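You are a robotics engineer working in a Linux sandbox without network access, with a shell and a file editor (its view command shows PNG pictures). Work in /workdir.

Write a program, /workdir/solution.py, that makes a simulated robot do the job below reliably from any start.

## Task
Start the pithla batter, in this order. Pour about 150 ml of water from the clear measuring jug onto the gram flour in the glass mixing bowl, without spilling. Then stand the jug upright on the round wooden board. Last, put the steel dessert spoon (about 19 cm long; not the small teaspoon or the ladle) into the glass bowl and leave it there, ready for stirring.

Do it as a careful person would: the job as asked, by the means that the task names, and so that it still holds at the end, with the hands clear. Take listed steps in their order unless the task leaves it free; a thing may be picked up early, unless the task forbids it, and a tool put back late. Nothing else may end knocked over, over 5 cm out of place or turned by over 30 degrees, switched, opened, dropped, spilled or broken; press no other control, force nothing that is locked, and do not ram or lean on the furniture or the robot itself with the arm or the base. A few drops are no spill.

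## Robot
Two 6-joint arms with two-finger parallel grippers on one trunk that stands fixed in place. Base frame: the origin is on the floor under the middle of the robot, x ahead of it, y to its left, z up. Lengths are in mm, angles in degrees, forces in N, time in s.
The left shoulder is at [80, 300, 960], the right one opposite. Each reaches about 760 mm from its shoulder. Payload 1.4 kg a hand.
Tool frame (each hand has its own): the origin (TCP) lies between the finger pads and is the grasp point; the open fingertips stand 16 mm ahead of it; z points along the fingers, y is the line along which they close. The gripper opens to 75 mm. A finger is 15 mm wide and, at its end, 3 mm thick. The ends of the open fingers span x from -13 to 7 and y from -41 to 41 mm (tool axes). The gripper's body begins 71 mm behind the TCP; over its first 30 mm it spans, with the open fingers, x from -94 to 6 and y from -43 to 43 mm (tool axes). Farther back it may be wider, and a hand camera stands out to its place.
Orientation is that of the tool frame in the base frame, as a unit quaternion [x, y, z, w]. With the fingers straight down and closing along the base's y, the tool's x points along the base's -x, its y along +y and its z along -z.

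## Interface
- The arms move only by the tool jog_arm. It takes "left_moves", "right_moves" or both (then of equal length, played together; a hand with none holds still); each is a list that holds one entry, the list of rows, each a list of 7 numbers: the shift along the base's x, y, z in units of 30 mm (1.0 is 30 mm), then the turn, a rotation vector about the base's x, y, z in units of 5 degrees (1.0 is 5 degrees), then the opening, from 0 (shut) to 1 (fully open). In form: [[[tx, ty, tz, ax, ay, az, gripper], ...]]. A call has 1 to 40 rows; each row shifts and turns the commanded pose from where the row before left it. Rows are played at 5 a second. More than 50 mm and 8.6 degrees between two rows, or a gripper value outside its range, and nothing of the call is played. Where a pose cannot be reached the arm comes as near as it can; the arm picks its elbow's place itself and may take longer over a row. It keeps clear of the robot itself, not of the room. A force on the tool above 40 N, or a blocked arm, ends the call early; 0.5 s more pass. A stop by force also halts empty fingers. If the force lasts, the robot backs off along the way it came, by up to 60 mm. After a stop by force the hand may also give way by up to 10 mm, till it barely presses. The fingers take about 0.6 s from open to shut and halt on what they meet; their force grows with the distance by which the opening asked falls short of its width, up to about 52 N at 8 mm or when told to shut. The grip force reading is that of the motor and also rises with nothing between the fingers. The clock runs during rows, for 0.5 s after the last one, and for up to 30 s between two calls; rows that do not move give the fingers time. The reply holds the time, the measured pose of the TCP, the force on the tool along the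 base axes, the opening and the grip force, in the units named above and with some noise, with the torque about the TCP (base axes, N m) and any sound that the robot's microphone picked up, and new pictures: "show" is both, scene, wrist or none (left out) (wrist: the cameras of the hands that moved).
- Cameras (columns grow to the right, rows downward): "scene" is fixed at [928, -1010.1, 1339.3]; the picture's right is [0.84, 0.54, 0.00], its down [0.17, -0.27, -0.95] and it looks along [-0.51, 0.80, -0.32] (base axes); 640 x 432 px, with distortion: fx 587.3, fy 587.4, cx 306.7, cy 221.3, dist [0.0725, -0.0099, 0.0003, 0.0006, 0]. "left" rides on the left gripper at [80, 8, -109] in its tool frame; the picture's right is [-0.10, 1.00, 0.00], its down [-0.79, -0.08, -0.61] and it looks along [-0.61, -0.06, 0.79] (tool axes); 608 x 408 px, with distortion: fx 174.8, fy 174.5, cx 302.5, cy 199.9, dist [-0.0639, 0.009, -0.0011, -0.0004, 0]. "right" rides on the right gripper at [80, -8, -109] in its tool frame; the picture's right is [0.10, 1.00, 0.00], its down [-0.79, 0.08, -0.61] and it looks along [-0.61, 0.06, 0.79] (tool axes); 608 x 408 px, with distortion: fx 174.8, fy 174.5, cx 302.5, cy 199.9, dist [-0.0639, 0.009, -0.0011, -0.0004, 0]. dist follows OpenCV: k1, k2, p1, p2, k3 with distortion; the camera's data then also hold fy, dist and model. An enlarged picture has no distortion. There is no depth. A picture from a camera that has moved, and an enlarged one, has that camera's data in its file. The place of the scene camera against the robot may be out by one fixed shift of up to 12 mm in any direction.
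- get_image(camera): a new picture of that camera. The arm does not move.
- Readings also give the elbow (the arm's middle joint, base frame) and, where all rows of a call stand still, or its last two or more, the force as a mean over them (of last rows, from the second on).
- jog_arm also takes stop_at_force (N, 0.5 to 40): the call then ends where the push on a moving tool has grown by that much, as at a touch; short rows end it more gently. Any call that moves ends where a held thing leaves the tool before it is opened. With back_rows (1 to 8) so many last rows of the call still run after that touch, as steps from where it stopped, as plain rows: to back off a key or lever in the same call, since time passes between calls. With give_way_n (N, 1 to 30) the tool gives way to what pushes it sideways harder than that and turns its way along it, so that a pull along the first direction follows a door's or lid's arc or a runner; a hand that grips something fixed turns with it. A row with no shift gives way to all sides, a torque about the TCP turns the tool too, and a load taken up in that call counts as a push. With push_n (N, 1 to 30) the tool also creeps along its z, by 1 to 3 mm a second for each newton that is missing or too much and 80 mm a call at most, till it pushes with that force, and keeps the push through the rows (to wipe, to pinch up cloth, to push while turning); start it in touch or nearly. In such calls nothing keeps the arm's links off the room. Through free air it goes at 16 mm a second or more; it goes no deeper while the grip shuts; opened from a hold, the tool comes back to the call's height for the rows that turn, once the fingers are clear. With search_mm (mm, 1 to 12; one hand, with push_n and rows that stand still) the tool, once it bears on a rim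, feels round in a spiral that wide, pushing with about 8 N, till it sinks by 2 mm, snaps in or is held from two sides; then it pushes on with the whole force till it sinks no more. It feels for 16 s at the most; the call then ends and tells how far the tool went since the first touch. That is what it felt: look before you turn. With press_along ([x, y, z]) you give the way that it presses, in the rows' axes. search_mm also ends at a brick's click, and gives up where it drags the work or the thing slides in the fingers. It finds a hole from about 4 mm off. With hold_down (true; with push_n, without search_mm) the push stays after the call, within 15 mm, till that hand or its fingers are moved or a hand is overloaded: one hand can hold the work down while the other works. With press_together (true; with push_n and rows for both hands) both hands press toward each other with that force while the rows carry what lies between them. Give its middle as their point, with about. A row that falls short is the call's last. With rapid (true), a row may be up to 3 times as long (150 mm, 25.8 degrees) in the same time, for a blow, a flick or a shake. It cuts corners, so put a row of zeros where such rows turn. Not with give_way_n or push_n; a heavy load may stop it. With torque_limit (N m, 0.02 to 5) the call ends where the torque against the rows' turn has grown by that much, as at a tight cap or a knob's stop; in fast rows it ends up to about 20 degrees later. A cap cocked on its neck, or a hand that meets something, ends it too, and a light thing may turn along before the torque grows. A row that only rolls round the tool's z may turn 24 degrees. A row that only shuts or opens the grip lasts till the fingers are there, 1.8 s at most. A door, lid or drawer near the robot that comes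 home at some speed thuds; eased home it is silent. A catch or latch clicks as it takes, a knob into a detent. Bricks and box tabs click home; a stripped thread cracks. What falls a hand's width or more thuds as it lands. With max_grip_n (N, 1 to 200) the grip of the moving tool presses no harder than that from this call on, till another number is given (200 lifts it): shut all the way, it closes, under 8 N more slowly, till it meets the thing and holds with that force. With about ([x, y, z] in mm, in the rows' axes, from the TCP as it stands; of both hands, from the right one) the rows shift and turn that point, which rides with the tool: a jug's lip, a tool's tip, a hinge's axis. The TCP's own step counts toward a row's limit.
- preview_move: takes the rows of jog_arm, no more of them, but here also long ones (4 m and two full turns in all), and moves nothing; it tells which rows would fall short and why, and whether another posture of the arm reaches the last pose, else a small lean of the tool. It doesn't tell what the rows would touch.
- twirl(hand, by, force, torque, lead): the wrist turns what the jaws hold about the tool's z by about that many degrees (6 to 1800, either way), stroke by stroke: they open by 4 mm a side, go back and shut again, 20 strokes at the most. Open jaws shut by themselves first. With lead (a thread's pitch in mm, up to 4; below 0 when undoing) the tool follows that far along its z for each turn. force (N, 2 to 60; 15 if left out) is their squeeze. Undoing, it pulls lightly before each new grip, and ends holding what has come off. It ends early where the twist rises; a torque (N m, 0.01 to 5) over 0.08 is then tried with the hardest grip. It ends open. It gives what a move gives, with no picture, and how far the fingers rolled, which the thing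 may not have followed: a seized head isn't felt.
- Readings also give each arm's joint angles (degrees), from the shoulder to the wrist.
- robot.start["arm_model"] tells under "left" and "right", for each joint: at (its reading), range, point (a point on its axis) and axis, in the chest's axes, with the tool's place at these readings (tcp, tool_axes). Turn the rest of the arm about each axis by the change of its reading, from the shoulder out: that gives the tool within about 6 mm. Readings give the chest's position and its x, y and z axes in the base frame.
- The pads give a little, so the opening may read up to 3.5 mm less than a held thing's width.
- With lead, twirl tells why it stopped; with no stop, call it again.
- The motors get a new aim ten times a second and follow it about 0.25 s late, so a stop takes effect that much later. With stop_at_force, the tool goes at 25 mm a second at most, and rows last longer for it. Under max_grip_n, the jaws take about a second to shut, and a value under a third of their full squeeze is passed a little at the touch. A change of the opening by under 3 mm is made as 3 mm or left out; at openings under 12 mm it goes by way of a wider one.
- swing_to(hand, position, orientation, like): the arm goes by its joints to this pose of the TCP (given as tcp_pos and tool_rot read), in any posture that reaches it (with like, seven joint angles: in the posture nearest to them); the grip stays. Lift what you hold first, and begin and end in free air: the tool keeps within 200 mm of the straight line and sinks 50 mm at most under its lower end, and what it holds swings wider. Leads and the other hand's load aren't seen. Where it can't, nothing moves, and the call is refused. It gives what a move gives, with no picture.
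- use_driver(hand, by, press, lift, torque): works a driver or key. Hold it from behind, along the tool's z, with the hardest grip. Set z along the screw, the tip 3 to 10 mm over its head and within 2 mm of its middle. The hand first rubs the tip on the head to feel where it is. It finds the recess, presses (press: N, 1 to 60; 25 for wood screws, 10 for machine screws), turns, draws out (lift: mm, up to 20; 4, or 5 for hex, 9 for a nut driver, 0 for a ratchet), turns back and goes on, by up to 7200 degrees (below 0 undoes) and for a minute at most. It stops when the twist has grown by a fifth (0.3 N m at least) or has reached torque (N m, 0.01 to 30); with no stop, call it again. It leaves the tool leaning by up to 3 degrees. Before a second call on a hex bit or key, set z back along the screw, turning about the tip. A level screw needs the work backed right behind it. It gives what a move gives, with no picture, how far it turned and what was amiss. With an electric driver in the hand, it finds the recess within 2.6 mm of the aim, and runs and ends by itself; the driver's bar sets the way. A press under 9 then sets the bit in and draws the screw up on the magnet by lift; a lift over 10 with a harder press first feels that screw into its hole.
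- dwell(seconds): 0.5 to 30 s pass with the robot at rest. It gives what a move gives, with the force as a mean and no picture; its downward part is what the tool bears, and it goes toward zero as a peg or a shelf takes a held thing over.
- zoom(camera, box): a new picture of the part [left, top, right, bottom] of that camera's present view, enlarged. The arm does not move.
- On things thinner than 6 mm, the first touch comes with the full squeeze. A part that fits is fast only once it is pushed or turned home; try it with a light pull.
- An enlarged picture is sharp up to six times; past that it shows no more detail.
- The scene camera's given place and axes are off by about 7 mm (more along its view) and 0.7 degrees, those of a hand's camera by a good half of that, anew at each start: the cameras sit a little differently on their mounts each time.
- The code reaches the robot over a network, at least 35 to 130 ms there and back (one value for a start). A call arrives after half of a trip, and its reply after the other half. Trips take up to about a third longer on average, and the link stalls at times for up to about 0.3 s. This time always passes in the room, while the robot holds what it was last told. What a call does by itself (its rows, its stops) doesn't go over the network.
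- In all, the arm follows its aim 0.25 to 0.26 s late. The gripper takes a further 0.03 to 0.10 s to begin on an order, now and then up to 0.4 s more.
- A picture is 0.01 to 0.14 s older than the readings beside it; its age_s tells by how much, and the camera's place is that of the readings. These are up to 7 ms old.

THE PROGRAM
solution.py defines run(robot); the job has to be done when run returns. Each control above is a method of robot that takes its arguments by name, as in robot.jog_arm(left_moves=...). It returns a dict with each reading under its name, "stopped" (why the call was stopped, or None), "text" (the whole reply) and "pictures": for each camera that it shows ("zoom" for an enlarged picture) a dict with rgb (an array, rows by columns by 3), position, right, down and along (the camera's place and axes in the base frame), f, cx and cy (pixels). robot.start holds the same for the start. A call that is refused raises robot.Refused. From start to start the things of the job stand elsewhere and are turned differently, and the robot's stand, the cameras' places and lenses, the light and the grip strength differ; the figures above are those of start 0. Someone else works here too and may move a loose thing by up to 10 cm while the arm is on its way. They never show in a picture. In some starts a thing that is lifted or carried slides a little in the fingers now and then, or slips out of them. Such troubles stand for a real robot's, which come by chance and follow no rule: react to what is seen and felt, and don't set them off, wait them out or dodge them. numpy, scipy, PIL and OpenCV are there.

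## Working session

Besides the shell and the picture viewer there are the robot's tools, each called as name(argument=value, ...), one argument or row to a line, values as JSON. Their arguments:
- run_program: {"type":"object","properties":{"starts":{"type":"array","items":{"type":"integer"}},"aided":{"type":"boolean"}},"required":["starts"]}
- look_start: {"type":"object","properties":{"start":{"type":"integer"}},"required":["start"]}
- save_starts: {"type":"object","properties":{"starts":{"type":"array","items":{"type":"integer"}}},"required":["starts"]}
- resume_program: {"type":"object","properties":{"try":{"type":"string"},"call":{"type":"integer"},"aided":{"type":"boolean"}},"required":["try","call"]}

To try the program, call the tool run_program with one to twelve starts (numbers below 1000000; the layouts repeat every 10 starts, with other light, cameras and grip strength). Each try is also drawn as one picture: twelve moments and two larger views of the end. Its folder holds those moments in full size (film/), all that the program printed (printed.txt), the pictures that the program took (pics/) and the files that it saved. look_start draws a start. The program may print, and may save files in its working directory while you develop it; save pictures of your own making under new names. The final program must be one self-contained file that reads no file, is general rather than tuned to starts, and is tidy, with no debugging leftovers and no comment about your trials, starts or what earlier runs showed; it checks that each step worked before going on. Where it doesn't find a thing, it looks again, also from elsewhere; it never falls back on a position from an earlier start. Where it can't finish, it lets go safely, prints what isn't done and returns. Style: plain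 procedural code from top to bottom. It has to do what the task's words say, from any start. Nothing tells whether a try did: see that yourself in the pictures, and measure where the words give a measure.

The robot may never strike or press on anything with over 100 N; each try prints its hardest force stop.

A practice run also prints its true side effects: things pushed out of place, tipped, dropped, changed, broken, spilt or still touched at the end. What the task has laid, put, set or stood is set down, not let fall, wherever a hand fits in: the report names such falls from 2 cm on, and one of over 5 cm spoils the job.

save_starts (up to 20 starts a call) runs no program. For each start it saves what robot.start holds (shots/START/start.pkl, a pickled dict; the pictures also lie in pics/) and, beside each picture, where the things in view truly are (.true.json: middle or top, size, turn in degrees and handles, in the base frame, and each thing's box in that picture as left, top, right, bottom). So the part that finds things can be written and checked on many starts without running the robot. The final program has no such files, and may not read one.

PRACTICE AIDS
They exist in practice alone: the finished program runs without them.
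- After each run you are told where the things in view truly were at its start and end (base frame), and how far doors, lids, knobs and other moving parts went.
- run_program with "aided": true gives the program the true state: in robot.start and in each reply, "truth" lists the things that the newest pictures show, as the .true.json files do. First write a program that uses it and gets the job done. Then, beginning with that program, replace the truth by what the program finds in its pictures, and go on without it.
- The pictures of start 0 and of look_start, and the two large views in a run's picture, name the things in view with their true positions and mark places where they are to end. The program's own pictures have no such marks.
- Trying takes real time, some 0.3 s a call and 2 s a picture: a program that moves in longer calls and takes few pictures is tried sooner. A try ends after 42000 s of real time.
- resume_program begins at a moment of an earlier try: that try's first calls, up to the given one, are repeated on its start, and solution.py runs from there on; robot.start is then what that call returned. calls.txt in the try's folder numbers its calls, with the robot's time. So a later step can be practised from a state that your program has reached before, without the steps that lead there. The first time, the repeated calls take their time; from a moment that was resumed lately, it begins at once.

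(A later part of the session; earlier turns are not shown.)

```bash
cd /workdir; cat dev/p0_base.py dev/p1_see.py
```

```text
"""Starts the pithla batter: pours 150 ml from the jug into the bowl, stands the jug on the board and lays the spoon in the bowl.

The things are found by fitting their outlines to the hand cameras' pictures. The water is poured by tilt and checked on the jug's
scale. Each step is checked by sight or by touch, and taken up anew if it did not work."""
import itertools

import cv2
import numpy as np
from scipy.spatial.transform import Rotation

UP = np.array([0.0, 0.0, 1.0])
COUNTER = 850.0
JUG_RIM, JUG_FLOOR = 144.0, 3.9
BOWL_RADIUS = 92.0
BOARD_TOP, BOARD_RADIUS = 22.0, 115.0
TICKS = (20.2, 36.0, 51.1, 65.9, 79.7, 93.2, 106.2, 119.0)  # heights of the scale's marks, 125 ml apart
SPOUT = np.array([-71.0, 0.0, JUG_RIM])
KEPT = (82, 146, 256, 363, 483, 595, 800)  # the millilitres that stay in the jug at these tilts
KEPT_TILT = (70.4, 66.5, 61.3, 56.5, 51.4, 46.4, 36.0)
ML_PER_DEGREE = 24.5  # of the tilt as the arm reads it
WANTED, ENOUGH, TOO_MUCH = 150.0, 139.0, 175.0
LOW, ALOFT = 35.0, 95.0  # heights of the carried jug: as a rule, and to clear the bowl
UPPER_ARM, FOREARM, WRIST, HAND, HAND_OFFSET, ELBOW_ZERO = 264.0, 252.2, 73.8, 166.6, 43.2, 13.76
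JOINT_LOW = np.array([-148, -88, 2, -88, 2, -118.0])
JOINT_HIGH = np.array([173, 118, 175, 88, 178, 118.0])


# Geometry. A pose is a 4 x 4 matrix, or an array of them.

def unit(v):
    return v / np.linalg.norm(v, axis=-1, keepdims=True)


def shift(offset):
    offset = np.asarray(offset, float)
    pose = np.tile(np.eye(4), offset.shape[:-1] + (1, 1))
    pose[..., :3, 3] = offset
    return pose


def turn(vector):
    """The rotation by a rotation vector in degrees."""
    vector = np.asarray(vector, float)
    pose = np.tile(np.eye(4), vector.shape[:-1] + (1, 1))
    pose[..., :3, :3] = Rotation.from_rotvec(np.radians(vector).reshape(-1, 3)).as_matrix().reshape(vector.shape + (3,))
    return pose


def about(axis, degrees):
    return turn(np.multiply.outer(degrees, np.eye(3)["xyz".index(axis)]))


def place_of(pose):
    return pose[..., :3, 3]


def carry_points(pose, points):
    origin = place_of(pose)[:, None] if pose.ndim > 2 else place_of(pose)
    return np.asarray(points, float) @ np.swapaxes(pose[..., :3, :3], -1, -2) + origin


def flat_distance(points, point):
    return np.linalg.norm((points - point)[..., :2], axis=-1)


def azimuth(vector):
    return np.degrees(np.arctan2(vector[..., 1], vector[..., 0]))


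def tilt_of(pose):
    return np.degrees(np.arccos(min(pose[2, 2], 1.0)))


def heading(degrees):
    return about("z", degrees)[..., :3, 0]


def pointing(bearing, pitch):
    """The attitude of a hand whose fingers point toward a bearing, pitched below the horizontal."""
    return about("z", bearing) @ about("y", 90.0 + pitch)


def difference(start, end):
    """The shift and the rotation vector in degrees that lead from one pose to another."""
    return place_of(end) - place_of(start), np.degrees(Rotation.from_matrix(end[:3, :3] @ start[:3, :3].T).as_rotvec())


def stepped(pose, offset, rotation):
    return shift(place_of(pose) + offset) @ turn(rotation) @ shift(-place_of(pose)) @ pose


def straight(start, end, step=25.0, step_turn=5.0):
    offset, rotation = difference(start, end)
    count = int(max(np.linalg.norm(offset) / step, np.linalg.norm(rotation) / step_turn)) + 1
    share = np.arange(1, count + 1)[:, None] / count
    return stepped(start, share * offset, share * rotation)


def joints_for(arm, pose):
    """The joint angles for a pose of the hand, and how many degrees they keep from a limit (below 0: out of reach)."""
    sign, fingers = arm["sign"], pose[..., :3, 2]
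    wrist = place_of(pose) - HAND_OFFSET * pose[..., :3, 0] - HAND * fingers - arm["shoulder"]
    bearing = azimuth(wrist)
    ahead, normal = heading(bearing), heading(bearing + 90)
    pitch = np.arctan2(-fingers[..., 2], (fingers * ahead).sum(-1))
    out, up = np.hypot(wrist[..., 0], wrist[..., 1]) - 20 - WRIST * np.cos(pitch), wrist[..., 2] + WRIST * np.sin(pitch)
    stretch = (out ** 2 + up ** 2 - UPPER_ARM ** 2 - FOREARM ** 2) / (2 * UPPER_ARM * FOREARM)
    bend = np.arccos(np.clip(stretch, -1, 1))
    lean = np.arctan2(out, up) - np.arctan2(FOREARM * np.sin(bend), UPPER_ARM + FOREARM * np.cos(bend))
    unrolled = np.cross(normal, np.cos(pitch)[..., None] * ahead - np.sin(pitch)[..., None] * UP)
    roll = np.arctan2((pose[..., :3, 0] * np.cross(fingers, unrolled)).sum(-1), (pose[..., :3, 0] * unrolled).sum(-1))
    sideways = np.arcsin(np.clip((fingers * normal).sum(-1), -1, 1))
    joints = np.degrees(np.stack([-sign * np.radians(bearing), lean, bend, pitch - lean - bend, sign * sideways, -sign * roll], -1))
    joints += [0, 0, ELBOW_ZERO, 90 - ELBOW_ZERO, 90, 0]
    room = np.minimum(joints - JOINT_LOW, JOINT_HIGH - joints).min(-1)
    return joints, np.minimum(room, np.where(stretch < 1, 0.5 * np.degrees(bend), 100 * (1 - stretch)))


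def pose_for(arm, joints):
    sign, (swing, lean, elbow, wrist, sideways, roll) = arm["sign"], np.moveaxis(joints, -1, 0)
    return (shift(arm["shoulder"]) @ about("z", -sign * swing) @ shift([20, 0, 0]) @ about("y", lean) @ shift([0, 0, UPPER_ARM])
            @ about("y", elbow - ELBOW_ZERO) @ shift([0, 0, FOREARM]) @ about("y", wrist + ELBOW_ZERO) @ shift([0, 0, WRIST])
            @ about("x", -sign * (sideways - 90)) @ about("z", -sign * roll) @ shift([HAND_OFFSET, 0, HAND]))


# Pictures.

def best_of(fits):
    return max(fits, key=lambda fit: fit[1])


def best_places(places, scores, count, apart):
    """The indices of the best places that lie some way apart."""
    chosen, scores = [], scores.copy()
    while len(chosen) < count and scores.max() > -np.inf:
        chosen.append(scores.argmax())
        scores[np.linalg.norm(places - places[chosen[-1]], axis=1) < apart] = -np.inf
    return chosen


def room_lines(picture):
    """The long straight edges in a wide picture, but for the gripper's: the rays through their two ends, and their lengths in pixels."""
    focal, middle = 260.0, np.array([550.0, 360.0])
    lens = np.array([[picture["f"], 0, picture["cx"]], [0, picture["fy"], picture["cy"]], [0, 0, 1]])
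    flat = np.array([[focal, 0, middle[0]], [0, focal, middle[1]], [0, 0, 1]])
    map_x, map_y = cv2.initUndistortRectifyMap(lens, np.array(picture["dist"], float), None, flat, (1100, 720), cv2.CV_32FC1)
    grey = cv2.cvtColor(np.ascontiguousarray(picture["rgb"]), cv2.COLOR_RGB2GRAY).astype(np.float32)
    grey = np.clip(255 * (grey / max(np.percentile(grey, 98), 1)) ** 0.7, 0, 255).astype(np.uint8)
    level = cv2.remap(grey, map_x, map_y, cv2.INTER_CUBIC, borderMode=cv2.BORDER_REPLICATE)
    lines = cv2.createLineSegmentDetector(cv2.LSD_REFINE_STD, 0.8, 0.6, 1.0).detect(level)[0]
    if lines is None:
        raise RuntimeError("the camera showed nothing")
    ends = np.concatenate([(lines.reshape(-1, 2, 2) - middle) / focal, np.ones((len(lines), 2, 1))], 2)
    mid = ends.mean(1)
    length = focal * np.linalg.norm(ends[:, 0] - ends[:, 1], axis=1)
    col, row = (mid[:, :2] * focal + middle).astype(int).clip(0, [1099, 719]).T
    height, width = grey.shape
    inside = (np.abs(map_x[row, col] - width / 2) < width / 2 - 4) & (np.abs(map_y[row, col] - height / 2) < height / 2 - 4)
    on_gripper = (mid[:, 1] > -0.25) & (np.abs(mid[:, 0] - 0.03) < np.minimum(0.95, 0.67 + mid[:, 1]))
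    keep = (length > 32) & inside & ~on_gripper
    return ends[keep] @ np.stack([picture["right"], picture["down"], picture["along"]]), length[keep]


def room_turn(picture, expected):
    """The rotation vector in radians that makes the room's edges in a picture level, square and plumb, and its weight matrix."""
    def likely(rotation):
        return np.exp(-4 * (rotation ** 2).sum(-1) - 25 * ((rotation - expected) ** 2).sum(-1))

    ends, length = room_lines(picture)
    normal, reach = unit(np.cross(ends[:, 0], ends[:, 1])), np.sqrt(np.maximum(1 - unit(ends.mean(1)) ** 2, 0.05))
    noise, steps = np.radians(0.25) + 0.6 / length, np.radians(np.arange(-9, 9.1, 1.5))
    trials = np.stack(np.meshgrid(steps, steps, steps), -1).reshape(-1, 3)
    misfit = np.abs(np.einsum("kij,nj->kni", Rotation.from_rotvec(trials).as_matrix(), normal) / reach).min(2)
    votes = (np.exp(-0.5 * (misfit / (noise + np.radians(0.6))) ** 2) * length).sum(1)
    each, prior, fits = np.arange(len(length)), np.eye(3) / np.radians(4) ** 2, []
    for rotation in trials[best_places(trials, votes * likely(trials), 6, np.radians(2))]:
        for slack in (0.4, 0.2, 0, 0, 0, 0):
            turned = normal @ Rotation.from_rotvec(rotation).as_matrix().T
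            axis = np.abs(turned / reach).argmin(1)
            miss, spread = (turned / reach)[each, axis], noise + np.radians(slack)
            weight = 1 / spread ** 2 / (1 + (miss / spread) ** 2 / 2) ** 3
            slope = np.cross(turned, np.eye(3)[axis]) / reach[each, axis][:, None]
            sureness = slope.T @ (slope * weight[:, None])
            rotation = rotation - np.linalg.solve(sureness + prior, slope.T @ (weight * miss) + prior @ rotation)
        fits.append((rotation, likely(rotation) * (np.exp(-(miss / noise) ** 2) * length).sum(), sureness))
    rotation, _, sureness = best_of(fits)
    return rotation, sureness


def make_view(picture, camera):
    """A picture with its camera's true pose, and the directions of its edges as doubled-angle vectors."""
    image = np.sqrt(cv2.GaussianBlur(picture["rgb"].astype(np.float32), (0, 0), 1.0) + 8)
    gx, gy = cv2.Sobel(image, cv2.CV_32F, 1, 0), cv2.Sobel(image, cv2.CV_32F, 0, 1)
    energy = (gx * gx + gy * gy).sum(2)
    edges = np.dstack([(gx * gx - gy * gy).sum(2), (2 * gx * gy).sum(2)]) / (energy + 3 * np.percentile(energy, 40) + 0.3)[..., None]
    return {"rgb": picture["rgb"], "edges": edges.astype(np.float32), "eye": place_of(camera), "axes": camera[:3, :3], "f": picture["f"],
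            "fy": picture.get("fy", picture["f"]), "cx": picture["cx"], "cy": picture["cy"], "dist": picture.get("dist")}


def project(view, points):
    local = (points - view["eye"]) @ view["axes"]
    depth = np.maximum(local[..., 2], 1e-3)
    x, y = np.clip(local[..., 0] / depth, -3, 3), np.clip(local[..., 1] / depth, -3, 3)
    if view["dist"] is not None:
        k1, k2, p1, p2, _ = view["dist"]
        r2 = x * x + y * y
        gain = 1 + k1 * r2 + k2 * r2 * r2
        x, y = x * gain + 2 * p1 * x * y + p2 * (r2 + 2 * x * x), y * gain + p1 * (r2 + 2 * y * y) + 2 * p2 * x * y
    return np.stack([view["f"] * x + view["cx"], view["fy"] * y + view["cy"]], -1)


def pixels_per_mm(view, point):
    return view["f"] / max((point - view["eye"]) @ view["axes"][:, 2], 1.0)


def sample(image, pixels):
    flat = pixels.reshape(-1, 2).astype(np.float32)
    padded = np.concatenate([flat, np.zeros((-len(flat) % 1024, 2), np.float32)]).reshape(-1, 1024, 2)
    values = cv2.remap(image, padded, None, cv2.INTER_LINEAR)
    return values.reshape((-1,) + image.shape[2:])[:len(flat)].reshape(pixels.shape[:-1] + image.shape[2:])


def blurred(image, sigma):
    return cv2.GaussianBlur(image, (0, 0), sigma) if sigma > 0.3 else image


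def edge_match(edges, pixels, along):
    """How well (-1 to 1) the picture's edges at these pixels run in the given directions."""
    found = sample(edges, pixels)
    return found[..., 0] * (along[..., 1] ** 2 - along[..., 0] ** 2) - 2 * found[..., 1] * along[..., 0] * along[..., 1]


def outline_match(view, points, tangents, edges=None):
    pixels = project(view, points)
    return edge_match(view["edges"] if edges is None else edges, pixels, unit(project(view, points + tangents) - pixels + 1e-9))


def place_outline(view, outline, pose):
    shape = outline((view["eye"] - place_of(pose)) @ pose[:3, :3])
    return carry_points(pose, shape[:, 0]), shape[:, 1] @ pose[:3, :3].T


def cloud_match(view, shape, poses, blur):
    """How well a shape matches the picture's edges, blurred by so many millimetres, at each of many poses."""
    edges = blurred(view["edges"], blur * pixels_per_mm(view, place_of(poses).mean(0)))
    return outline_match(view, carry_points(poses, shape[:, 0]), shape[:, 1] @ np.swapaxes(poses[:, :3, :3], 1, 2), edges).mean(1)


def fit_outline(view, outline, pose, freedom, widths):
    """Draws an outline at a pose onto the picture's edges, by ever narrower searches; gives the new pose and how well it matches.
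    Freedom is how far it may shift (mm) and turn (degrees) on each of its own axes."""
    spread, moved = np.array(freedom) + 1e-6, np.zeros(6)
    for width in widths:
        points, tangents = place_outline(view, outline, pose)
        centre = points.mean(0)
        pixels = project(view, points)
        along = unit(project(view, points + tangents) - pixels + 1e-9)
        normal = along[:, ::-1] * [-1, 1]
        frame = pose[:3, :3]
        pull = np.stack([((project(view, points + axis) - pixels) * normal).sum(1) for axis in frame.T], 1)
        slope = np.concatenate([pull, np.radians(np.cross((points - centre) @ frame, pull))], 1)
        sigma = max(width * pixels_per_mm(view, centre), 1.2)
        offsets = np.linspace(-3.5, 3.5, 43) * sigma
        profile = np.maximum(edge_match(view["edges"], pixels[:, None] + offsets[:, None] * normal[:, None], along[:, None]), 0) ** 3
        step = np.zeros(6)
        for _ in range(6):
            support = profile * np.exp(-0.5 * ((offsets - (slope @ step)[:, None]) / sigma) ** 2)
            total = support.sum(1) + 1e-9
            weight = total / (total + 2.0) / sigma ** 2
            step = np.linalg.solve(slope.T @ (slope * weight[:, None]) + np.diag(spread ** -2),
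                                   slope.T @ (weight * (support @ offsets) / total) - moved / spread ** 2)
        moved += step
        pose = shift(centre + frame @ step[:3]) @ turn(frame @ step[3:]) @ shift(-centre) @ pose
    return pose, outline_match(view, *place_outline(view, outline, pose)).mean()


# The shapes of the things, each in its own frame: points with their tangents, as seen from an eye.

def curve(points):
    return np.stack([points, unit(np.gradient(points, axis=-2))], -2)


def arc(radius, height, first=0.0, last=360.0, count=48):
    angle = np.radians(first + (last - first) * (np.arange(count) + 0.5) / count)
    return curve(np.stack(np.broadcast_arrays(radius * np.cos(angle), radius * np.sin(angle), height), -1))


def finger_outline(eye):
    """The ends of the open fingers, in the hand's frame."""
    inner = np.array([[-8, -10, -12.4, -15.8, -20, -23.8, -27.6, -32.7], [37.5] * 8, [14, 12, 9, 5, 0, -6, -12, -20]]).T
    outer = np.array([[6] * 8, [39.6, 40.5, 41.6, 42.9, 45.1, 48, 50.9, 53.8], [6, 1, -5, -12, -19, -26, -33, -40]]).T
    tip = np.array([[3, 38.8, 16], [3, 39.8, 16]])
    return np.concatenate([curve(edge * [1, side, 1]) for edge in (inner, outer, tip) for side in (-1, 1)])


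def jug_wall(height):
    return 50.5 + 0.059 * height


def jug_body(eye, count):
    """The jug's two sides and the near half of its foot. The jug's x points to its handle."""
    facing = azimuth(eye)
    half = np.degrees(np.arccos(min(jug_wall(eye[2]) / max(np.hypot(eye[0], eye[1]), 1), 0.95)))
    heights = np.linspace(6, 112, count)
    sides = [curve(np.outer(jug_wall(heights), heading(facing + side * half)) + np.outer(heights, UP)) for side in (-1, 1)]
    return np.concatenate(sides + [arc(49.5, 2.2, facing - half, facing + half, count + 4)])


def jug_rim():
    from_spout = np.abs(5 * np.arange(72) - 177.5)
    return arc(58.6 + 11.7 * np.exp(-(from_spout / 18.3) ** 2), JUG_RIM, count=72)


def jug_handle(eye):
    """The hook-shaped handle, a flat bar."""
    bend = [(64, 132.5), (71, 132.5), (79, 132.5), (86, 130), (92, 123.5), (95.7, 115.5)]
    spine = np.array([[x, 0, z] for x, z in bend + list(zip(np.linspace(95.7, 93, 10), np.linspace(105, 35, 10)))])
    along = unit(np.gradient(spine, axis=0))
    across = unit(np.cross(along, eye - spine))
    flat = np.cross(along, [0, 1, 0])
    wide, thick = 11.0 * across[:, 1:2], 5.5 * (across * flat).sum(1, keepdims=True)
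    offset = (wide * [0, 11.0, 0] + 5.5 * thick * flat) / np.hypot(wide, thick)
    angle = np.radians(np.linspace(20, 160, 5))[:, None]
    end = spine[-1] + offset[-1] * np.cos(angle) - 10 * UP * np.sin(angle)
    return np.concatenate([curve(spine + offset), curve(spine - offset), curve(end)])


def jug_ticks():
    return np.concatenate([arc(jug_wall(z), z, -111.5, -94 if k % 2 else -101.5, 5 if k % 2 else 3) for k, z in enumerate(TICKS)])


def jug_print():
    """Points on the red scale and its numbers."""
    numbers = [arc(jug_wall(z), z + rise, -91, -77.5, 3) for z in TICKS[1::2] for rise in (-1.5, 1.5)]
    return np.concatenate([jug_ticks()] + numbers)[:, 0]


def jug_round(eye):
    return np.concatenate([arc(58.6, JUG_RIM), jug_body(eye, 12)])


def jug_outline(eye):
    return np.concatenate([jug_rim(), jug_body(eye, 20), jug_handle(eye), jug_ticks()])


def water_line(level, up):
    """Where the water meets the wall if it stands at these levels on the jug's axis; up is the plumb line in the jug's frame."""
    slope = heading(3.75 * np.arange(96) + 1.875) @ up / up[2]
    height = (level[:, None] - 47.8 * slope) / (1 + 0.062 * slope)
    return arc(47.8 + 0.062 * height, height, count=96)


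def bowl_outline(eye):
    return np.concatenate([arc(91.0, 79.0), arc(79.5, 80.0)])


def board_outline(eye):
    facing = azimuth(eye)
    return np.concatenate([arc(113.5, 22.0, facing + 80, facing + 280, 36), arc(114.0, 2.0, facing - 70, facing + 70, 20)])


def spoon_outline(eye, face=1):
    """The dessert spoon, face up (1) or down (-1). Its frame lies under the middle of the scoop, with x pointing away from the handle."""
    side = np.array([[-157.5, -156, -152, -143, -128, -113, -98, -83, -68, -53, -41, -33, -27, -19, -9, 1, 11, 20, 27, 30.5, 31.5],
                     [0, 3.8, 6.1, 6, 5.9, 5.7, 5.1, 4.2, 3.5, 2.8, 2.6, 3.9, 8.8, 15.7, 19.5, 20.3, 18.1, 14.6, 9.8, 3.1, 0],
                     [4.6, 4.6, 4.6, 4.6, 5.1, 6.5, 8.6, 10.9, 13.1, 14.7, 15.4, 15.1, 14.1, 13, 12.3, 12.1, 12.3, 12.8, 13, 13, 13]]).T
    side[:, 2] = 9 + face * (side[:, 2] - 9)
    return np.concatenate([curve(side), curve(side * [1, -1, 1])])


def handle_outline(eye):
    """The two long edges of the spoon's handle, one after the other."""
    corners, along = spoon_outline(eye)[2:11, 0], np.linspace(-150, -40, 23)
    side = np.stack([np.interp(along, corners[:, 0], values) for values in corners.T], 1)
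    return np.concatenate([curve(side), curve(side * [1, -1, 1])])


def spoon_marks():
    """Pairs of a point on the spoon and a point on the counter next to it: eight along each side, then three at the ends."""
    along = ((-148, 0, 15), (-128, 0, 15), (-108, 0, 15), (-88, 0, 14), (-68, 0, 14), (-48, 0, 14), (-10, 9, 30), (10, 9, 28))
    sides = [[(x, on * side), (x, off * side)] for side in (-1, 1) for x, on, off in along]
    return np.array(sides + [[(-148, 0), (-174, 0)], [(-148, 0), (-184, 0)], [(18, 0), (46, 0)]], float)
```

```bash
cd /workdir; cat dev/p2_arm.py dev/p3_find.py
```

```text
# The arms. Poses are true ones unless they are called read.

def new_arm(robot, side):
    """An arm's state. Mount is the camera's offset on the hand; slack is the joints' unread turn, and doubt its covariance."""
    sign = 1 if side == "left" else -1
    return {"robot": robot, "side": side, "sign": sign, "reply": robot.start, "opening": 1.0, "held": None, "grasp": np.eye(4),
            "shoulder": np.array(robot.start["chest position"]) + [60, 300 * sign, 0], "eye": np.array([80, 8 * sign, -109.0]),
            "mount": np.zeros(3), "slack": np.zeros(4), "doubt": 9.0 * np.eye(4)}


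def reading(arm, name):
    return np.array(arm["reply"][arm["side"] + "_" + name], float)


def grip_width(arm):
    return float(reading(arm, "grip_width"))


def read_pose(arm):
    return shift(reading(arm, "tcp_pos")) @ turn(Rotation.from_quat(reading(arm, "tool_rot")).as_rotvec(degrees=True))


def slack_axes(arm, pose):
    """The four axes about which the joints' slack turns the hand away from its reading."""
    normal, fingers = heading(90 - arm["sign"] * joints_for(arm, pose)[0][..., 0]), pose[..., :3, 2]
    return np.stack(np.broadcast_arrays(UP, normal, unit(np.cross(normal, fingers)), fingers), -1)


def turn_about_eye(arm, pose, rotation):
    eye = place_of(pose @ shift(arm["eye"]))
    return shift(eye) @ turn(rotation) @ shift(-eye) @ pose


def hand_pose(arm):
    return turn_about_eye(arm, read_pose(arm), slack_axes(arm, read_pose(arm)) @ arm["slack"])


def as_read(arm, pose):
    """What the readings show when the hand is truly at this pose."""
    read = pose
    for _ in range(2):
        read = turn_about_eye(arm, pose, -slack_axes(arm, read) @ arm["slack"])
    return read


def room_at(arm, pose):
    return joints_for(arm, as_read(arm, pose))[1]


def play(arm, read_poses, still=0, **options):
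    """Plays rows from the present reading through these read poses, then rows that stand still."""
    if len(read_poses) and joints_for(arm, read_poses[-1])[0][2] < ELBOW_ZERO + 4:
        raise RuntimeError(f"the {arm['side']} arm could not reach so far")
    way = [read_pose(arm)]
    for pose in read_poses:
        way.extend(straight(way[-1], pose, 45, 8))
    steps = [difference(a, b) for a, b in zip(way, way[1:])] + [(np.zeros(3), np.zeros(3))] * still
    rows = [(offset / 30).tolist() + (rotation / 5).tolist() + [arm["opening"]] for offset, rotation in steps]
    for first in range(0, len(rows), 40):
        arm["reply"] = arm["robot"].jog_arm(**{arm["side"] + "_moves": [rows[first:first + 40]]}, **options)
        if arm["held"] and grip_width(arm) < 0.7:
            lost, arm["held"] = arm["held"], None
            raise RuntimeError(f"the {lost} slipped out of the fingers")
        if arm["reply"]["stopped"]:
            raise RuntimeError(f"the {arm['side']} arm was stopped: {arm['reply']['stopped']}")


def follow(arm, read_poses):
    """Plays a way. Under the jug's weight it goes in short legs, each of which makes up for the lag gathered so far."""
    for leg in np.array_split(read_poses, len(read_poses) // 9 + 1 if arm["held"] == "jug" else 1):
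        play(arm, leg)


def move(arm, pose, step=25.0, step_turn=5.0):
    follow(arm, straight(read_pose(arm), as_read(arm, pose), step, step_turn))


def bend_elbow(arm):
    """Frees an arm whose elbow has gone through straight, which jogging cannot undo."""
    if reading(arm, "joint angles")[3] < ELBOW_ZERO + 4:
        pose = shift(40 * UP - 70 * heading(azimuth(place_of(read_pose(arm)) - arm["shoulder"]))) @ read_pose(arm)
        posture = np.insert(joints_for(arm, pose)[0], 2, 0)
        arm["reply"] = arm["robot"].swing_to(hand=arm["side"], position=place_of(pose).tolist(), like=posture.tolist(),
                                             orientation=Rotation.from_matrix(pose[:3, :3]).as_quat().tolist())


def swing(arm, pose, step=35.0, step_turn=7.0):
    """Goes to a pose by the joints, so that all of the way is in reach."""
    start, end = joints_for(arm, read_pose(arm))[0], joints_for(arm, as_read(arm, pose))[0]
    fine = pose_for(arm, start + np.linspace(0, 1, 21)[:, None] * (end - start))
    count = int(20 * np.max([np.linalg.norm(difference(a, b), axis=1) / [step, step_turn] for a, b in zip(fine, fine[1:])])) + 1
    follow(arm, pose_for(arm, start + np.linspace(0, 1, count + 1)[1:, None] * (end - start)))


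def settle(arm, pose, near, near_turn, most=50.0):
    """Corrects the soft arm's lag until the hand is at the pose; gives up rather than aim more than most beyond it."""
    added = np.zeros(3)
    for _ in range(6):
        offset, rotation = difference(hand_pose(arm), pose)
        if np.linalg.norm(offset) < near and np.linalg.norm(rotation) < near_turn:
            return
        added += offset
        if np.linalg.norm(added) > most:
            raise RuntimeError(f"the {arm['side']} hand was held back")
        move(arm, pose, 10, 2.5)


def touch_down(arm, depth, press):
    """Lowers the hand, by depth at the most, until it has stood still while its aim sank by press. Gives whether it did."""
    heights, count = [read_pose(arm)[2, 3]], round(press / 3)
    while heights[0] - heights[-1] < depth and len(heights) < depth:
        play(arm, [shift(-3 * UP) @ read_pose(arm)])
        heights.append(read_pose(arm)[2, 3])
        if "out of reach" in arm["reply"]["text"]:
            break
        if len(heights) > count + 2 and heights[-1 - count] - heights[-1] < 0.2 * press:
            return True
    return False


def grip(arm, opening):
    arm["opening"] = opening
    play(arm, [], still=4)
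    return grip_width(arm)


def lifted(pose, height):
    """The pose raised by this height, in the way that the fingers lean."""
    closing = pose[..., :3, 1]
    way = UP - closing * closing[..., 2:]
    return shift(height * way / np.maximum(way[..., 2:], 0.6)) @ pose


def raised(arm, pose, height):
    """The pose lifted, and drawn toward the robot as far as the arm's reach asks for."""
    pulls = np.arange(0, 151, 15.0)
    trials = shift(np.outer(pulls, [-1, 0, 0])) @ lifted(pose, height)
    return trials[np.argmax(np.minimum(room_at(arm, trials), 14) - pulls / 100)]


def within_reach(arm, pose):
    """The pose, drawn a little toward the shoulder if it would stretch the elbow too far."""
    trials = shift(np.outer(np.arange(46.0), -heading(azimuth(place_of(pose) - arm["shoulder"])))) @ pose
    bent = joints_for(arm, as_read(arm, trials))[0][:, 2] > ELBOW_ZERO + 22
    return trials[bent.argmax() if bent.any() else -1]


def home(arm):
    return shift([310, 280 * arm["sign"], 1150]) @ pointing(-10 * arm["sign"], 52)


def go_home(arm):
    pose = hand_pose(arm)
    if pose[2, 3] < 1040:
        move(arm, raised(arm, pose, 1060 - pose[2, 3]))
    arm["opening"] = 1.0
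    swing(arm, home(arm))


def look(arm):
    """The hand camera's wide view. The straight lines of the room in it also renew the estimate of the joints' slack."""
    play(arm, [], still=1, show="wrist")
    picture = arm["reply"]["pictures"][arm["side"]]
    axes = slack_axes(arm, read_pose(arm))
    rotation, sureness = room_turn(picture, np.radians(axes @ arm["slack"]))
    noise = np.linalg.inv(sureness * np.radians(1) ** 2 + 1e-3 * np.eye(3)) + 0.02 * np.eye(3)
    doubt = arm["doubt"] + 0.5 * np.eye(4)
    gain = doubt @ axes.T @ np.linalg.inv(axes @ doubt @ axes.T + noise)
    arm["slack"] = arm["slack"] + gain @ (np.degrees(rotation) - axes @ arm["slack"])
    arm["doubt"] = doubt - gain @ axes @ doubt
    camera = shift(picture["position"] + hand_pose(arm)[:3, :3] @ arm["mount"]) @ turn(axes @ arm["slack"])
    camera[:3, :3] = camera[:3, :3] @ np.stack([picture["right"], picture["down"], picture["along"]], 1)
    return make_view(picture, camera)


def enlarge(arm, view, points):
    """An enlarged view of the part of the wide view that shows these points."""
    size, pixels = np.array(view["rgb"].shape[1::-1]), project(view, points)
    low, high = pixels.min(0).clip(0, size), pixels.max(0).clip(0, size)
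    half = size / 2 * np.clip(((high - low + 12) / size).max(), 0.17, 1)
    middle = np.clip((low + high) / 2, half, size - half)
    box = np.concatenate([middle - half, middle + half]).round().astype(int).tolist()
    camera = shift(view["eye"])
    camera[:3, :3] = view["axes"]
    return make_view(arm["robot"].zoom(camera=arm["side"], box=box)["pictures"]["zoom"], camera)


def check_mount(arm):
    """Corrects the camera's place on the hand by where it shows the open fingers. Gives whether it does show them."""
    wide, hand = look(arm), hand_pose(arm)
    view = enlarge(arm, wide, carry_points(hand, [[6, -66, -50], [6, 66, -50], [6, 0, 30]]))
    seen, match = fit_outline(view, finger_outline, hand, (6, 4, 6, 0, 0, 0), (6, 4, 3, 2, 1.5, 1, 0.7, 0.5, 0.5))
    if match > 0.5:
        arm["mount"] = arm["mount"] + (place_of(hand) - place_of(seen)) @ hand[:3, :3]
    return match > 0.5


# Finding the things. Each finder gives the best pose among some places on the counter, and how well it matches.

def places_in(view, middle, half_x, half_y, others):
    """A grid of places on the counter as far as the view shows them: on top of the board and off the bowl, if those are among the others."""
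    x, y = np.meshgrid(np.arange(-half_x, half_x + 1, 4.0), np.arange(-half_y, half_y + 1, 4.0))
    places = np.stack([x.ravel() + middle[0], y.ravel() + middle[1], np.full(x.size, COUNTER)], 1)
    if "board" in others:
        places[flat_distance(places, others["board"]) < BOARD_RADIUS, 2] += BOARD_TOP
    if "bowl" in others:
        places = places[flat_distance(places, others["bowl"]) > 115]
    pixels = project(view, places + 30 * UP)
    return places[((pixels > 0) & (pixels < view["rgb"].shape[1::-1])).all(1)]


def facing_eye(view, places):
    """For each place, the transposed frame whose x points to the camera."""
    return about("z", -azimuth(view["eye"] - places))[..., :3, :3]


def round_match(view, outline, places, blur):
    """How well a round thing's outline matches when it stands at each of the places."""
    middle, frames = places.mean(0), facing_eye(view, places)
    shape = outline(facing_eye(view, middle) @ (view["eye"] - middle))
    edges = blurred(view["edges"], blur * pixels_per_mm(view, middle))
    return outline_match(view, places[:, None] + shape[:, 0] @ frames, shape[:, 1] @ frames, edges).mean(1)


def contrast(view, image, places, inner, outer):
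    """By what share the image is brighter at the inner points round each place than at the outer ones."""
    frames = facing_eye(view, places)
    high, low = (sample(image, project(view, places[:, None] + points[:, 0] @ frames)).mean(1) for points in (inner, outer))
    return (high - low) / (high + low + 20)


def lightness(view):
    return blurred(view["rgb"].astype(np.float32).mean(2), 1.0)


def best_round(view, outline, places, scores, count, apart):
    trials = shift(places[best_places(places, scores, count, apart)])
    return best_of(fit_outline(view, outline, pose, (8, 8, 4, 0.3, 0.3, 0), (3, 2, 1.5, 1, 0.7)) for pose in trials)


def board_in(view, places):
    colour = blurred(view["rgb"].astype(np.float32), 1.0)
    wood = np.maximum(colour[..., 0] - colour[..., 2], 0)
    filled = np.minimum(contrast(view, wood, places, arc(95, BOARD_TOP, count=16), arc(150, 0, count=16)) / 0.4, 1)
    scores = round_match(view, board_outline, places, 2.0) + filled
    pose, match = best_round(view, board_outline, places, scores, 2, 10)
    return pose, match * filled[scores.argmax()]


def bowl_in(view, places):
    flour = contrast(view, lightness(view), places, arc(38, 22, 80, 280, 12), arc(70, 55, 110, 250, 12))
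    filled = np.minimum(flour / 0.2, 1)
    scores = round_match(view, bowl_outline, places, 2.0) + 0.5 * filled
    pose, match = best_round(view, bowl_outline, places, scores, 3, 6)
    return pose, match * filled[scores.argmax()]


def behind_bowl(view, bowl, points):
    """Which of these points on the counter the bowl hides from the camera."""
    rays = (view["eye"] - points) / (view["eye"] - points)[..., 2:]
    return np.any([flat_distance(points + height * rays, bowl) < radius for radius, height in ((58, 0), (72, 18), (78, 40), (98, 70))], 0)


def fit_spoon(view, pose, bowl, freedom, widths):
    """Fits the outline, face up or down, leaving out what the bowl hides if that is the smaller part."""
    shown = ~behind_bowl(view, bowl, carry_points(pose, spoon_outline(None)[:, 0]))
    shown |= shown.mean() < 0.55
    return best_of(fit_outline(view, lambda eye: spoon_outline(eye, face)[shown], pose, freedom, widths) for face in (1, -1))


def spoon_in(view, places, bowl):
    """Starts from where a map of the counter is bright along the spoon's length and dark all round it.
    The bowl may hide the handle's end. Since ladle and teaspoon look much the same, a hidden scoop counts against a match,
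    and so does a place far back, where things are seen at a flat angle."""
    corner, turns, scores = places.min(0), about("z", np.arange(0, 360, 3.0)), []
    x, y = np.meshgrid(*(np.arange(-190, size + 191, 2.0) for size in np.ptp(places, axis=0)[:2]), indexing="ij")
    ground = corner + np.dstack([x, y, np.full(x.shape, 10)])
    light = cv2.dilate(sample(np.log(lightness(view) + 10), project(view, ground)), np.ones((3, 3), np.uint8))
    (rows, cols), maps = np.array(x.shape) - 190, np.array([light, behind_bowl(view, bowl, ground)])
    for way in turns:
        marks = np.rint(spoon_marks() @ way[:2, :2].T / 2).astype(int) + 95
        pairs = np.array([[maps[:, i:i + rows:2, j:j + cols:2] for i, j in pair] for pair in marks])
        hidden = pairs[:, :, 1].max(1)
        bright = np.clip((pairs[:, 0, 0] - pairs[:, 1, 0]) / 0.6, hidden * np.where(spoon_marks()[:, 0, :1, None] < -30, 0.88, 0.45), 1)
        sides = np.minimum(bright[:8], bright[8:16])
        score = 0.45 * sides[:6].mean(0) + 0.2 * sides[6:].mean(0) + 0.25 * bright[16:18].min(0) + 0.1 * bright[18]
        scores.append(score * (hidden.sum(0) < 10))
    row, col, _ = np.rint((places - corner) / 4).astype(int).T
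    scores, fits = np.array(scores)[:, row, col], []
    for k in best_places(places, scores.max(0), 4, 10):
        pose, match = fit_spoon(view, shift(places[k]) @ turns[scores[:, k].argmax()], bowl, (8, 8, 4, 5, 0.5, 4), (3, 2, 1.5, 1, 0.7))
        far_back = carry_points(pose, [-63, 0, 0])[0] > bowl[0] + 130
        fits.append((pose, match * scores[:, k].max() ** 2 - 0.12 * far_back))
    return best_of(fits)


def handle_on_rim(view, bowl):
    """How well both edges of the spoon's handle show, leaning from the flour over the bowl's rim in any direction."""
    bowl, _ = bowl_in(view, places_in(view, bowl, 24, 24, {}))
    rim = np.array([arc(radius, height, count=180)[:, 0] for radius in range(76, 95, 2) for height in (74, 78, 82)])
    cv2.polylines(view["edges"], project(view, carry_points(bowl, rim)).astype(np.int32), True, (0, 0), 3)
    rests = np.array([shift([along, across, 15]) @ about("y", np.degrees(np.arctan2(66, along + np.sqrt(80 ** 2 - across ** 2))) - 2.7)
                      for along in range(-16, 41, 8) for across in range(-24, 25, 6)])
    trials = (bowl @ about("z", np.arange(0, 360, 2.0))[:, None] @ rests).reshape(-1, 4, 4)
    edges, matches = blurred(view["edges"], 0.4 * pixels_per_mm(view, place_of(bowl))), []
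    for trial in trials[np.argsort(-cloud_match(view, handle_outline(None), trials, 0.7))[:12]]:
        pose, _ = fit_outline(view, handle_outline, trial, (3, 4, 4, 10, 2, 3), (2, 1.5, 1, 0.7))
        matches.append(outline_match(view, *place_outline(view, handle_outline, pose), edges).reshape(2, -1).min(0).mean())
    return max(matches)


def leaning(places, board):
    """The poses of a jug that rests at these places with one side of its foot on the board's edge."""
    tilt = np.arctan(BOARD_TOP / (np.clip(flat_distance(places, board), 113, 163) - 65))
    axis = np.cross(UP, heading(azimuth(places - board)))
    return shift(places * [1, 1, 0] + np.outer(COUNTER + 50 * np.sin(tilt), UP)) @ turn(axis * np.degrees(tilt)[:, None])


def jug_in(view, places, board):
    """The jug by its round outline alone, upright or leaning as it may after a slip. The pose says nothing of its handle yet."""
    fits = [best_round(view, jug_round, places, round_match(view, jug_round, places, 1.8), 6, 10)]
    ring = places[np.abs(flat_distance(places, board) - 140) < 40]
    if len(ring):
        poses = leaning(ring, board) @ about("z", azimuth(view["eye"] - ring))
        scores = cloud_match(view, jug_round(carry_points(np.linalg.inv(poses[0]), view["eye"])), poses, 1.8)
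        for k in best_places(ring, scores, 4, 10):
            pose, match = fit_outline(view, jug_round, poses[k], (8, 8, 4, 2.5, 2.5, 0), (3, 2, 1.5, 1, 0.7))
            fits.append((pose, match - 0.04))
    return best_of(fits)


def redness(view):
    """Thin red print, 0 to 1."""
    image = blurred(view["rgb"].astype(np.float32), 1.0)
    red = (image[..., 0] - image[..., 1] - np.maximum(image[..., 1] - image[..., 2], 0)) / (image.sum(2) + 60)
    return np.clip((np.minimum(red, cv2.morphologyEx(red, cv2.MORPH_TOPHAT, np.ones((11, 11), np.uint8))) - 0.008) / 0.03, 0, 1)


def turned_jug(view, pose, turns):
    """The jug turned by whichever of these angles its spout, handle and red scale speak for, and the lead over unlike angles."""
    scale, fits, votes = pixels_per_mm(view, carry_points(pose, 70 * UP)), [], []
    edges = blurred(view["edges"], 0.5 * scale)
    red = blurred(cv2.dilate(redness(view), np.ones((max(int(4 * scale) | 1, 3), 3), np.uint8)), 0.7 * scale)
    for trial in pose @ about("z", turns):
        trial, _ = fit_outline(view, lambda eye: np.concatenate([jug_rim(), jug_body(eye, 10)]), trial, (3, 3, 3, 0.3, 0.3, 0), (1.5, 0.8))
        match = outline_match(view, *place_outline(view, lambda eye: np.concatenate([jug_rim(), jug_handle(eye)]), trial), edges)
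        printed = sample(red, project(view, carry_points(trial, jug_print()))).mean()
        fits.append(trial)
        votes.append(2 * match[:72].mean() + 0.5 * match[31:41].mean() + match[72:].mean() + 2 * printed)
    best = np.argmax(votes)
    unlike = np.abs((turns - turns[best] + 180) % 360 - 180) > 25
    return fits[best], votes[best] - np.max(votes, where=unlike, initial=0)


def follow_jug(view, pose, pivot, freedom):
    """The jug near where it is expected, and how well its outline matches. Tries a cloud of poses, shifted and turned about a pivot,
    and narrows it round those that fit the edges and the red scale best."""
    def moved(steps):
        return pose @ shift(pivot + steps[..., :3]) @ turn(steps[..., 3:]) @ shift(-pivot)

    scale, dice = pixels_per_mm(view, carry_points(pose, 70 * UP)), np.random.default_rng(0)
    from_red = cv2.distanceTransform((redness(view) < 0.5).astype(np.uint8), cv2.DIST_L2, 3) / scale
    middle, spread = np.zeros(6), np.diag(np.square(freedom))
    for blur in np.geomspace(3.5, 0.3, 12):
        steps = dice.multivariate_normal(middle, spread, 400)
        trials = moved(steps)
        red = sample(np.exp(-0.3 * (from_red / blur) ** 2).astype(np.float32), project(view, carry_points(trials, jug_print())))
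        shape = jug_outline(carry_points(np.linalg.inv(moved(middle)), view["eye"]))
        best = steps[np.argsort(-cloud_match(view, shape, trials, blur) - 0.5 * red.mean(1))[:32]]
        middle, spread = best.mean(0), 1.4 * np.cov(best.T)
    return moved(middle), outline_match(view, *place_outline(view, jug_outline, moved(middle))).mean()


def water_in(view, jug):
    """The millilitres in the upright jug, by the water line against the scale, in a list that is empty if the line doesn't show."""
    levels = np.arange(10, 110, 0.2)
    lines = water_line(levels, jug[2, :3])
    match = outline_match(view, carry_points(jug, lines[..., 0, :]), lines[..., 1, :] @ jug[:3, :3].T).mean(1)
    match = np.convolve(match, np.array([1, 2, 3, 4, 3, 2, 1]) / 16, "same")
    return [np.interp(levels[match.argmax()], (JUG_FLOOR,) + TICKS, 125 * np.arange(9))] if match.max() > 0.38 else []


def around(pose, radius, height):
    """Points on an upright cylinder round a thing."""
    return carry_points(pose, np.concatenate([arc(radius, 0.0, count=12), arc(radius, height, count=12)])[:, 0])


def spot(arm, things, name, middle, half_x, half_y, share=1.0):
    """Looks for a thing from where the hand is: guesses in the wide view, each checked in an enlarged one. Gives its pose or None.
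    A share of the usual match will do where the thing may be partly hidden."""
    finder, enough, radius, height = {"board": (board_in, 0.7, 135, 22), "bowl": (bowl_in, 0.55, 115, 80),
                                      "jug": (lambda view, places: jug_in(view, places, things["board"]), 0.52, 115, 144),
                                      "spoon": (lambda view, places: spoon_in(view, places, things["bowl"]), 0.7, 170, 15)}[name]
    wide, best, others = look(arm), (None, 0.0, None), things if name == "jug" else {}
    places = places_in(wide, middle, half_x, half_y, others)
    for _ in range(3):
        if len(places) < 10 or best[1] > enough:
            break
        guess, _ = finder(wide, places)
        view = enlarge(arm, wide, around(guess, radius, height))
        near = places_in(view, place_of(guess), 20, 20, others)
        if len(near):
            best = best_of([best, finder(view, near) + (view,)])
        places = places[flat_distance(places, place_of(guess)) > 40]
    pose, match, view = best
    if match <= share * enough:
        return None
    pose, lead = turned_jug(view, pose, np.arange(0, 360, 4.0)) if name == "jug" else (pose, 1)
    return pose if lead > 0.3 else None


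def viewpoint(arm, target, aside):
    """A pose from which the hand's camera looks down at a target, from so many degrees to the side of the shoulder."""
    bearing = azimuth(target - arm["shoulder"]) + aside
    eyes = target - np.outer(np.arange(380, 700, 20.0), pointing(bearing, 45)[:3, 2])
    eyes[:, 2] = np.minimum(eyes[:, 2], 1200)
    trials = shift(eyes) @ pointing(bearing, 58) @ shift(-arm["eye"])
    room = np.where(arm["sign"] * trials[:, 1, 3] > -60, room_at(arm, trials), 0)
    return trials[np.argmax(room > 10)] if room.max() > 10 else home(arm)


def find(arms, things, name, last=None):
    """Searches for a thing from the hands' home, first round where it was last seen, then all over the counter and from other places.
    The hands end at home."""
    for arm in arms if last is not None else []:
        pose = spot(arm, things, name, last, 132, 132, 0.8)
        if pose is not None:
            return pose
    for across, aside in ((None, 0), (450, -25), (60, 0), (330, 0), (100, 25), (250, -45)):
        for arm in arms:
            if across is not None:
                swing(arm, viewpoint(arm, np.array([530, across * arm["sign"], COUNTER]), aside * arm["sign"]))
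            pose = spot(arm, things, name, (540, 180 * arm["sign"]), 220, 580)
            if across is not None:
                go_home(arm)
            if pose is not None:
                return pose
    raise RuntimeError(f"the {name} was not found")


def has_moved(watcher, things, name):
    """Has a hand look whether the bowl or the board has been moved, and notes its new place."""
    seen = spot(watcher, things, name, things[name], 132, 132, 0.7)
    moved = seen is not None and flat_distance(place_of(seen), things[name]) > 35
    if moved:
        things[name] = place_of(seen)
    return moved
```

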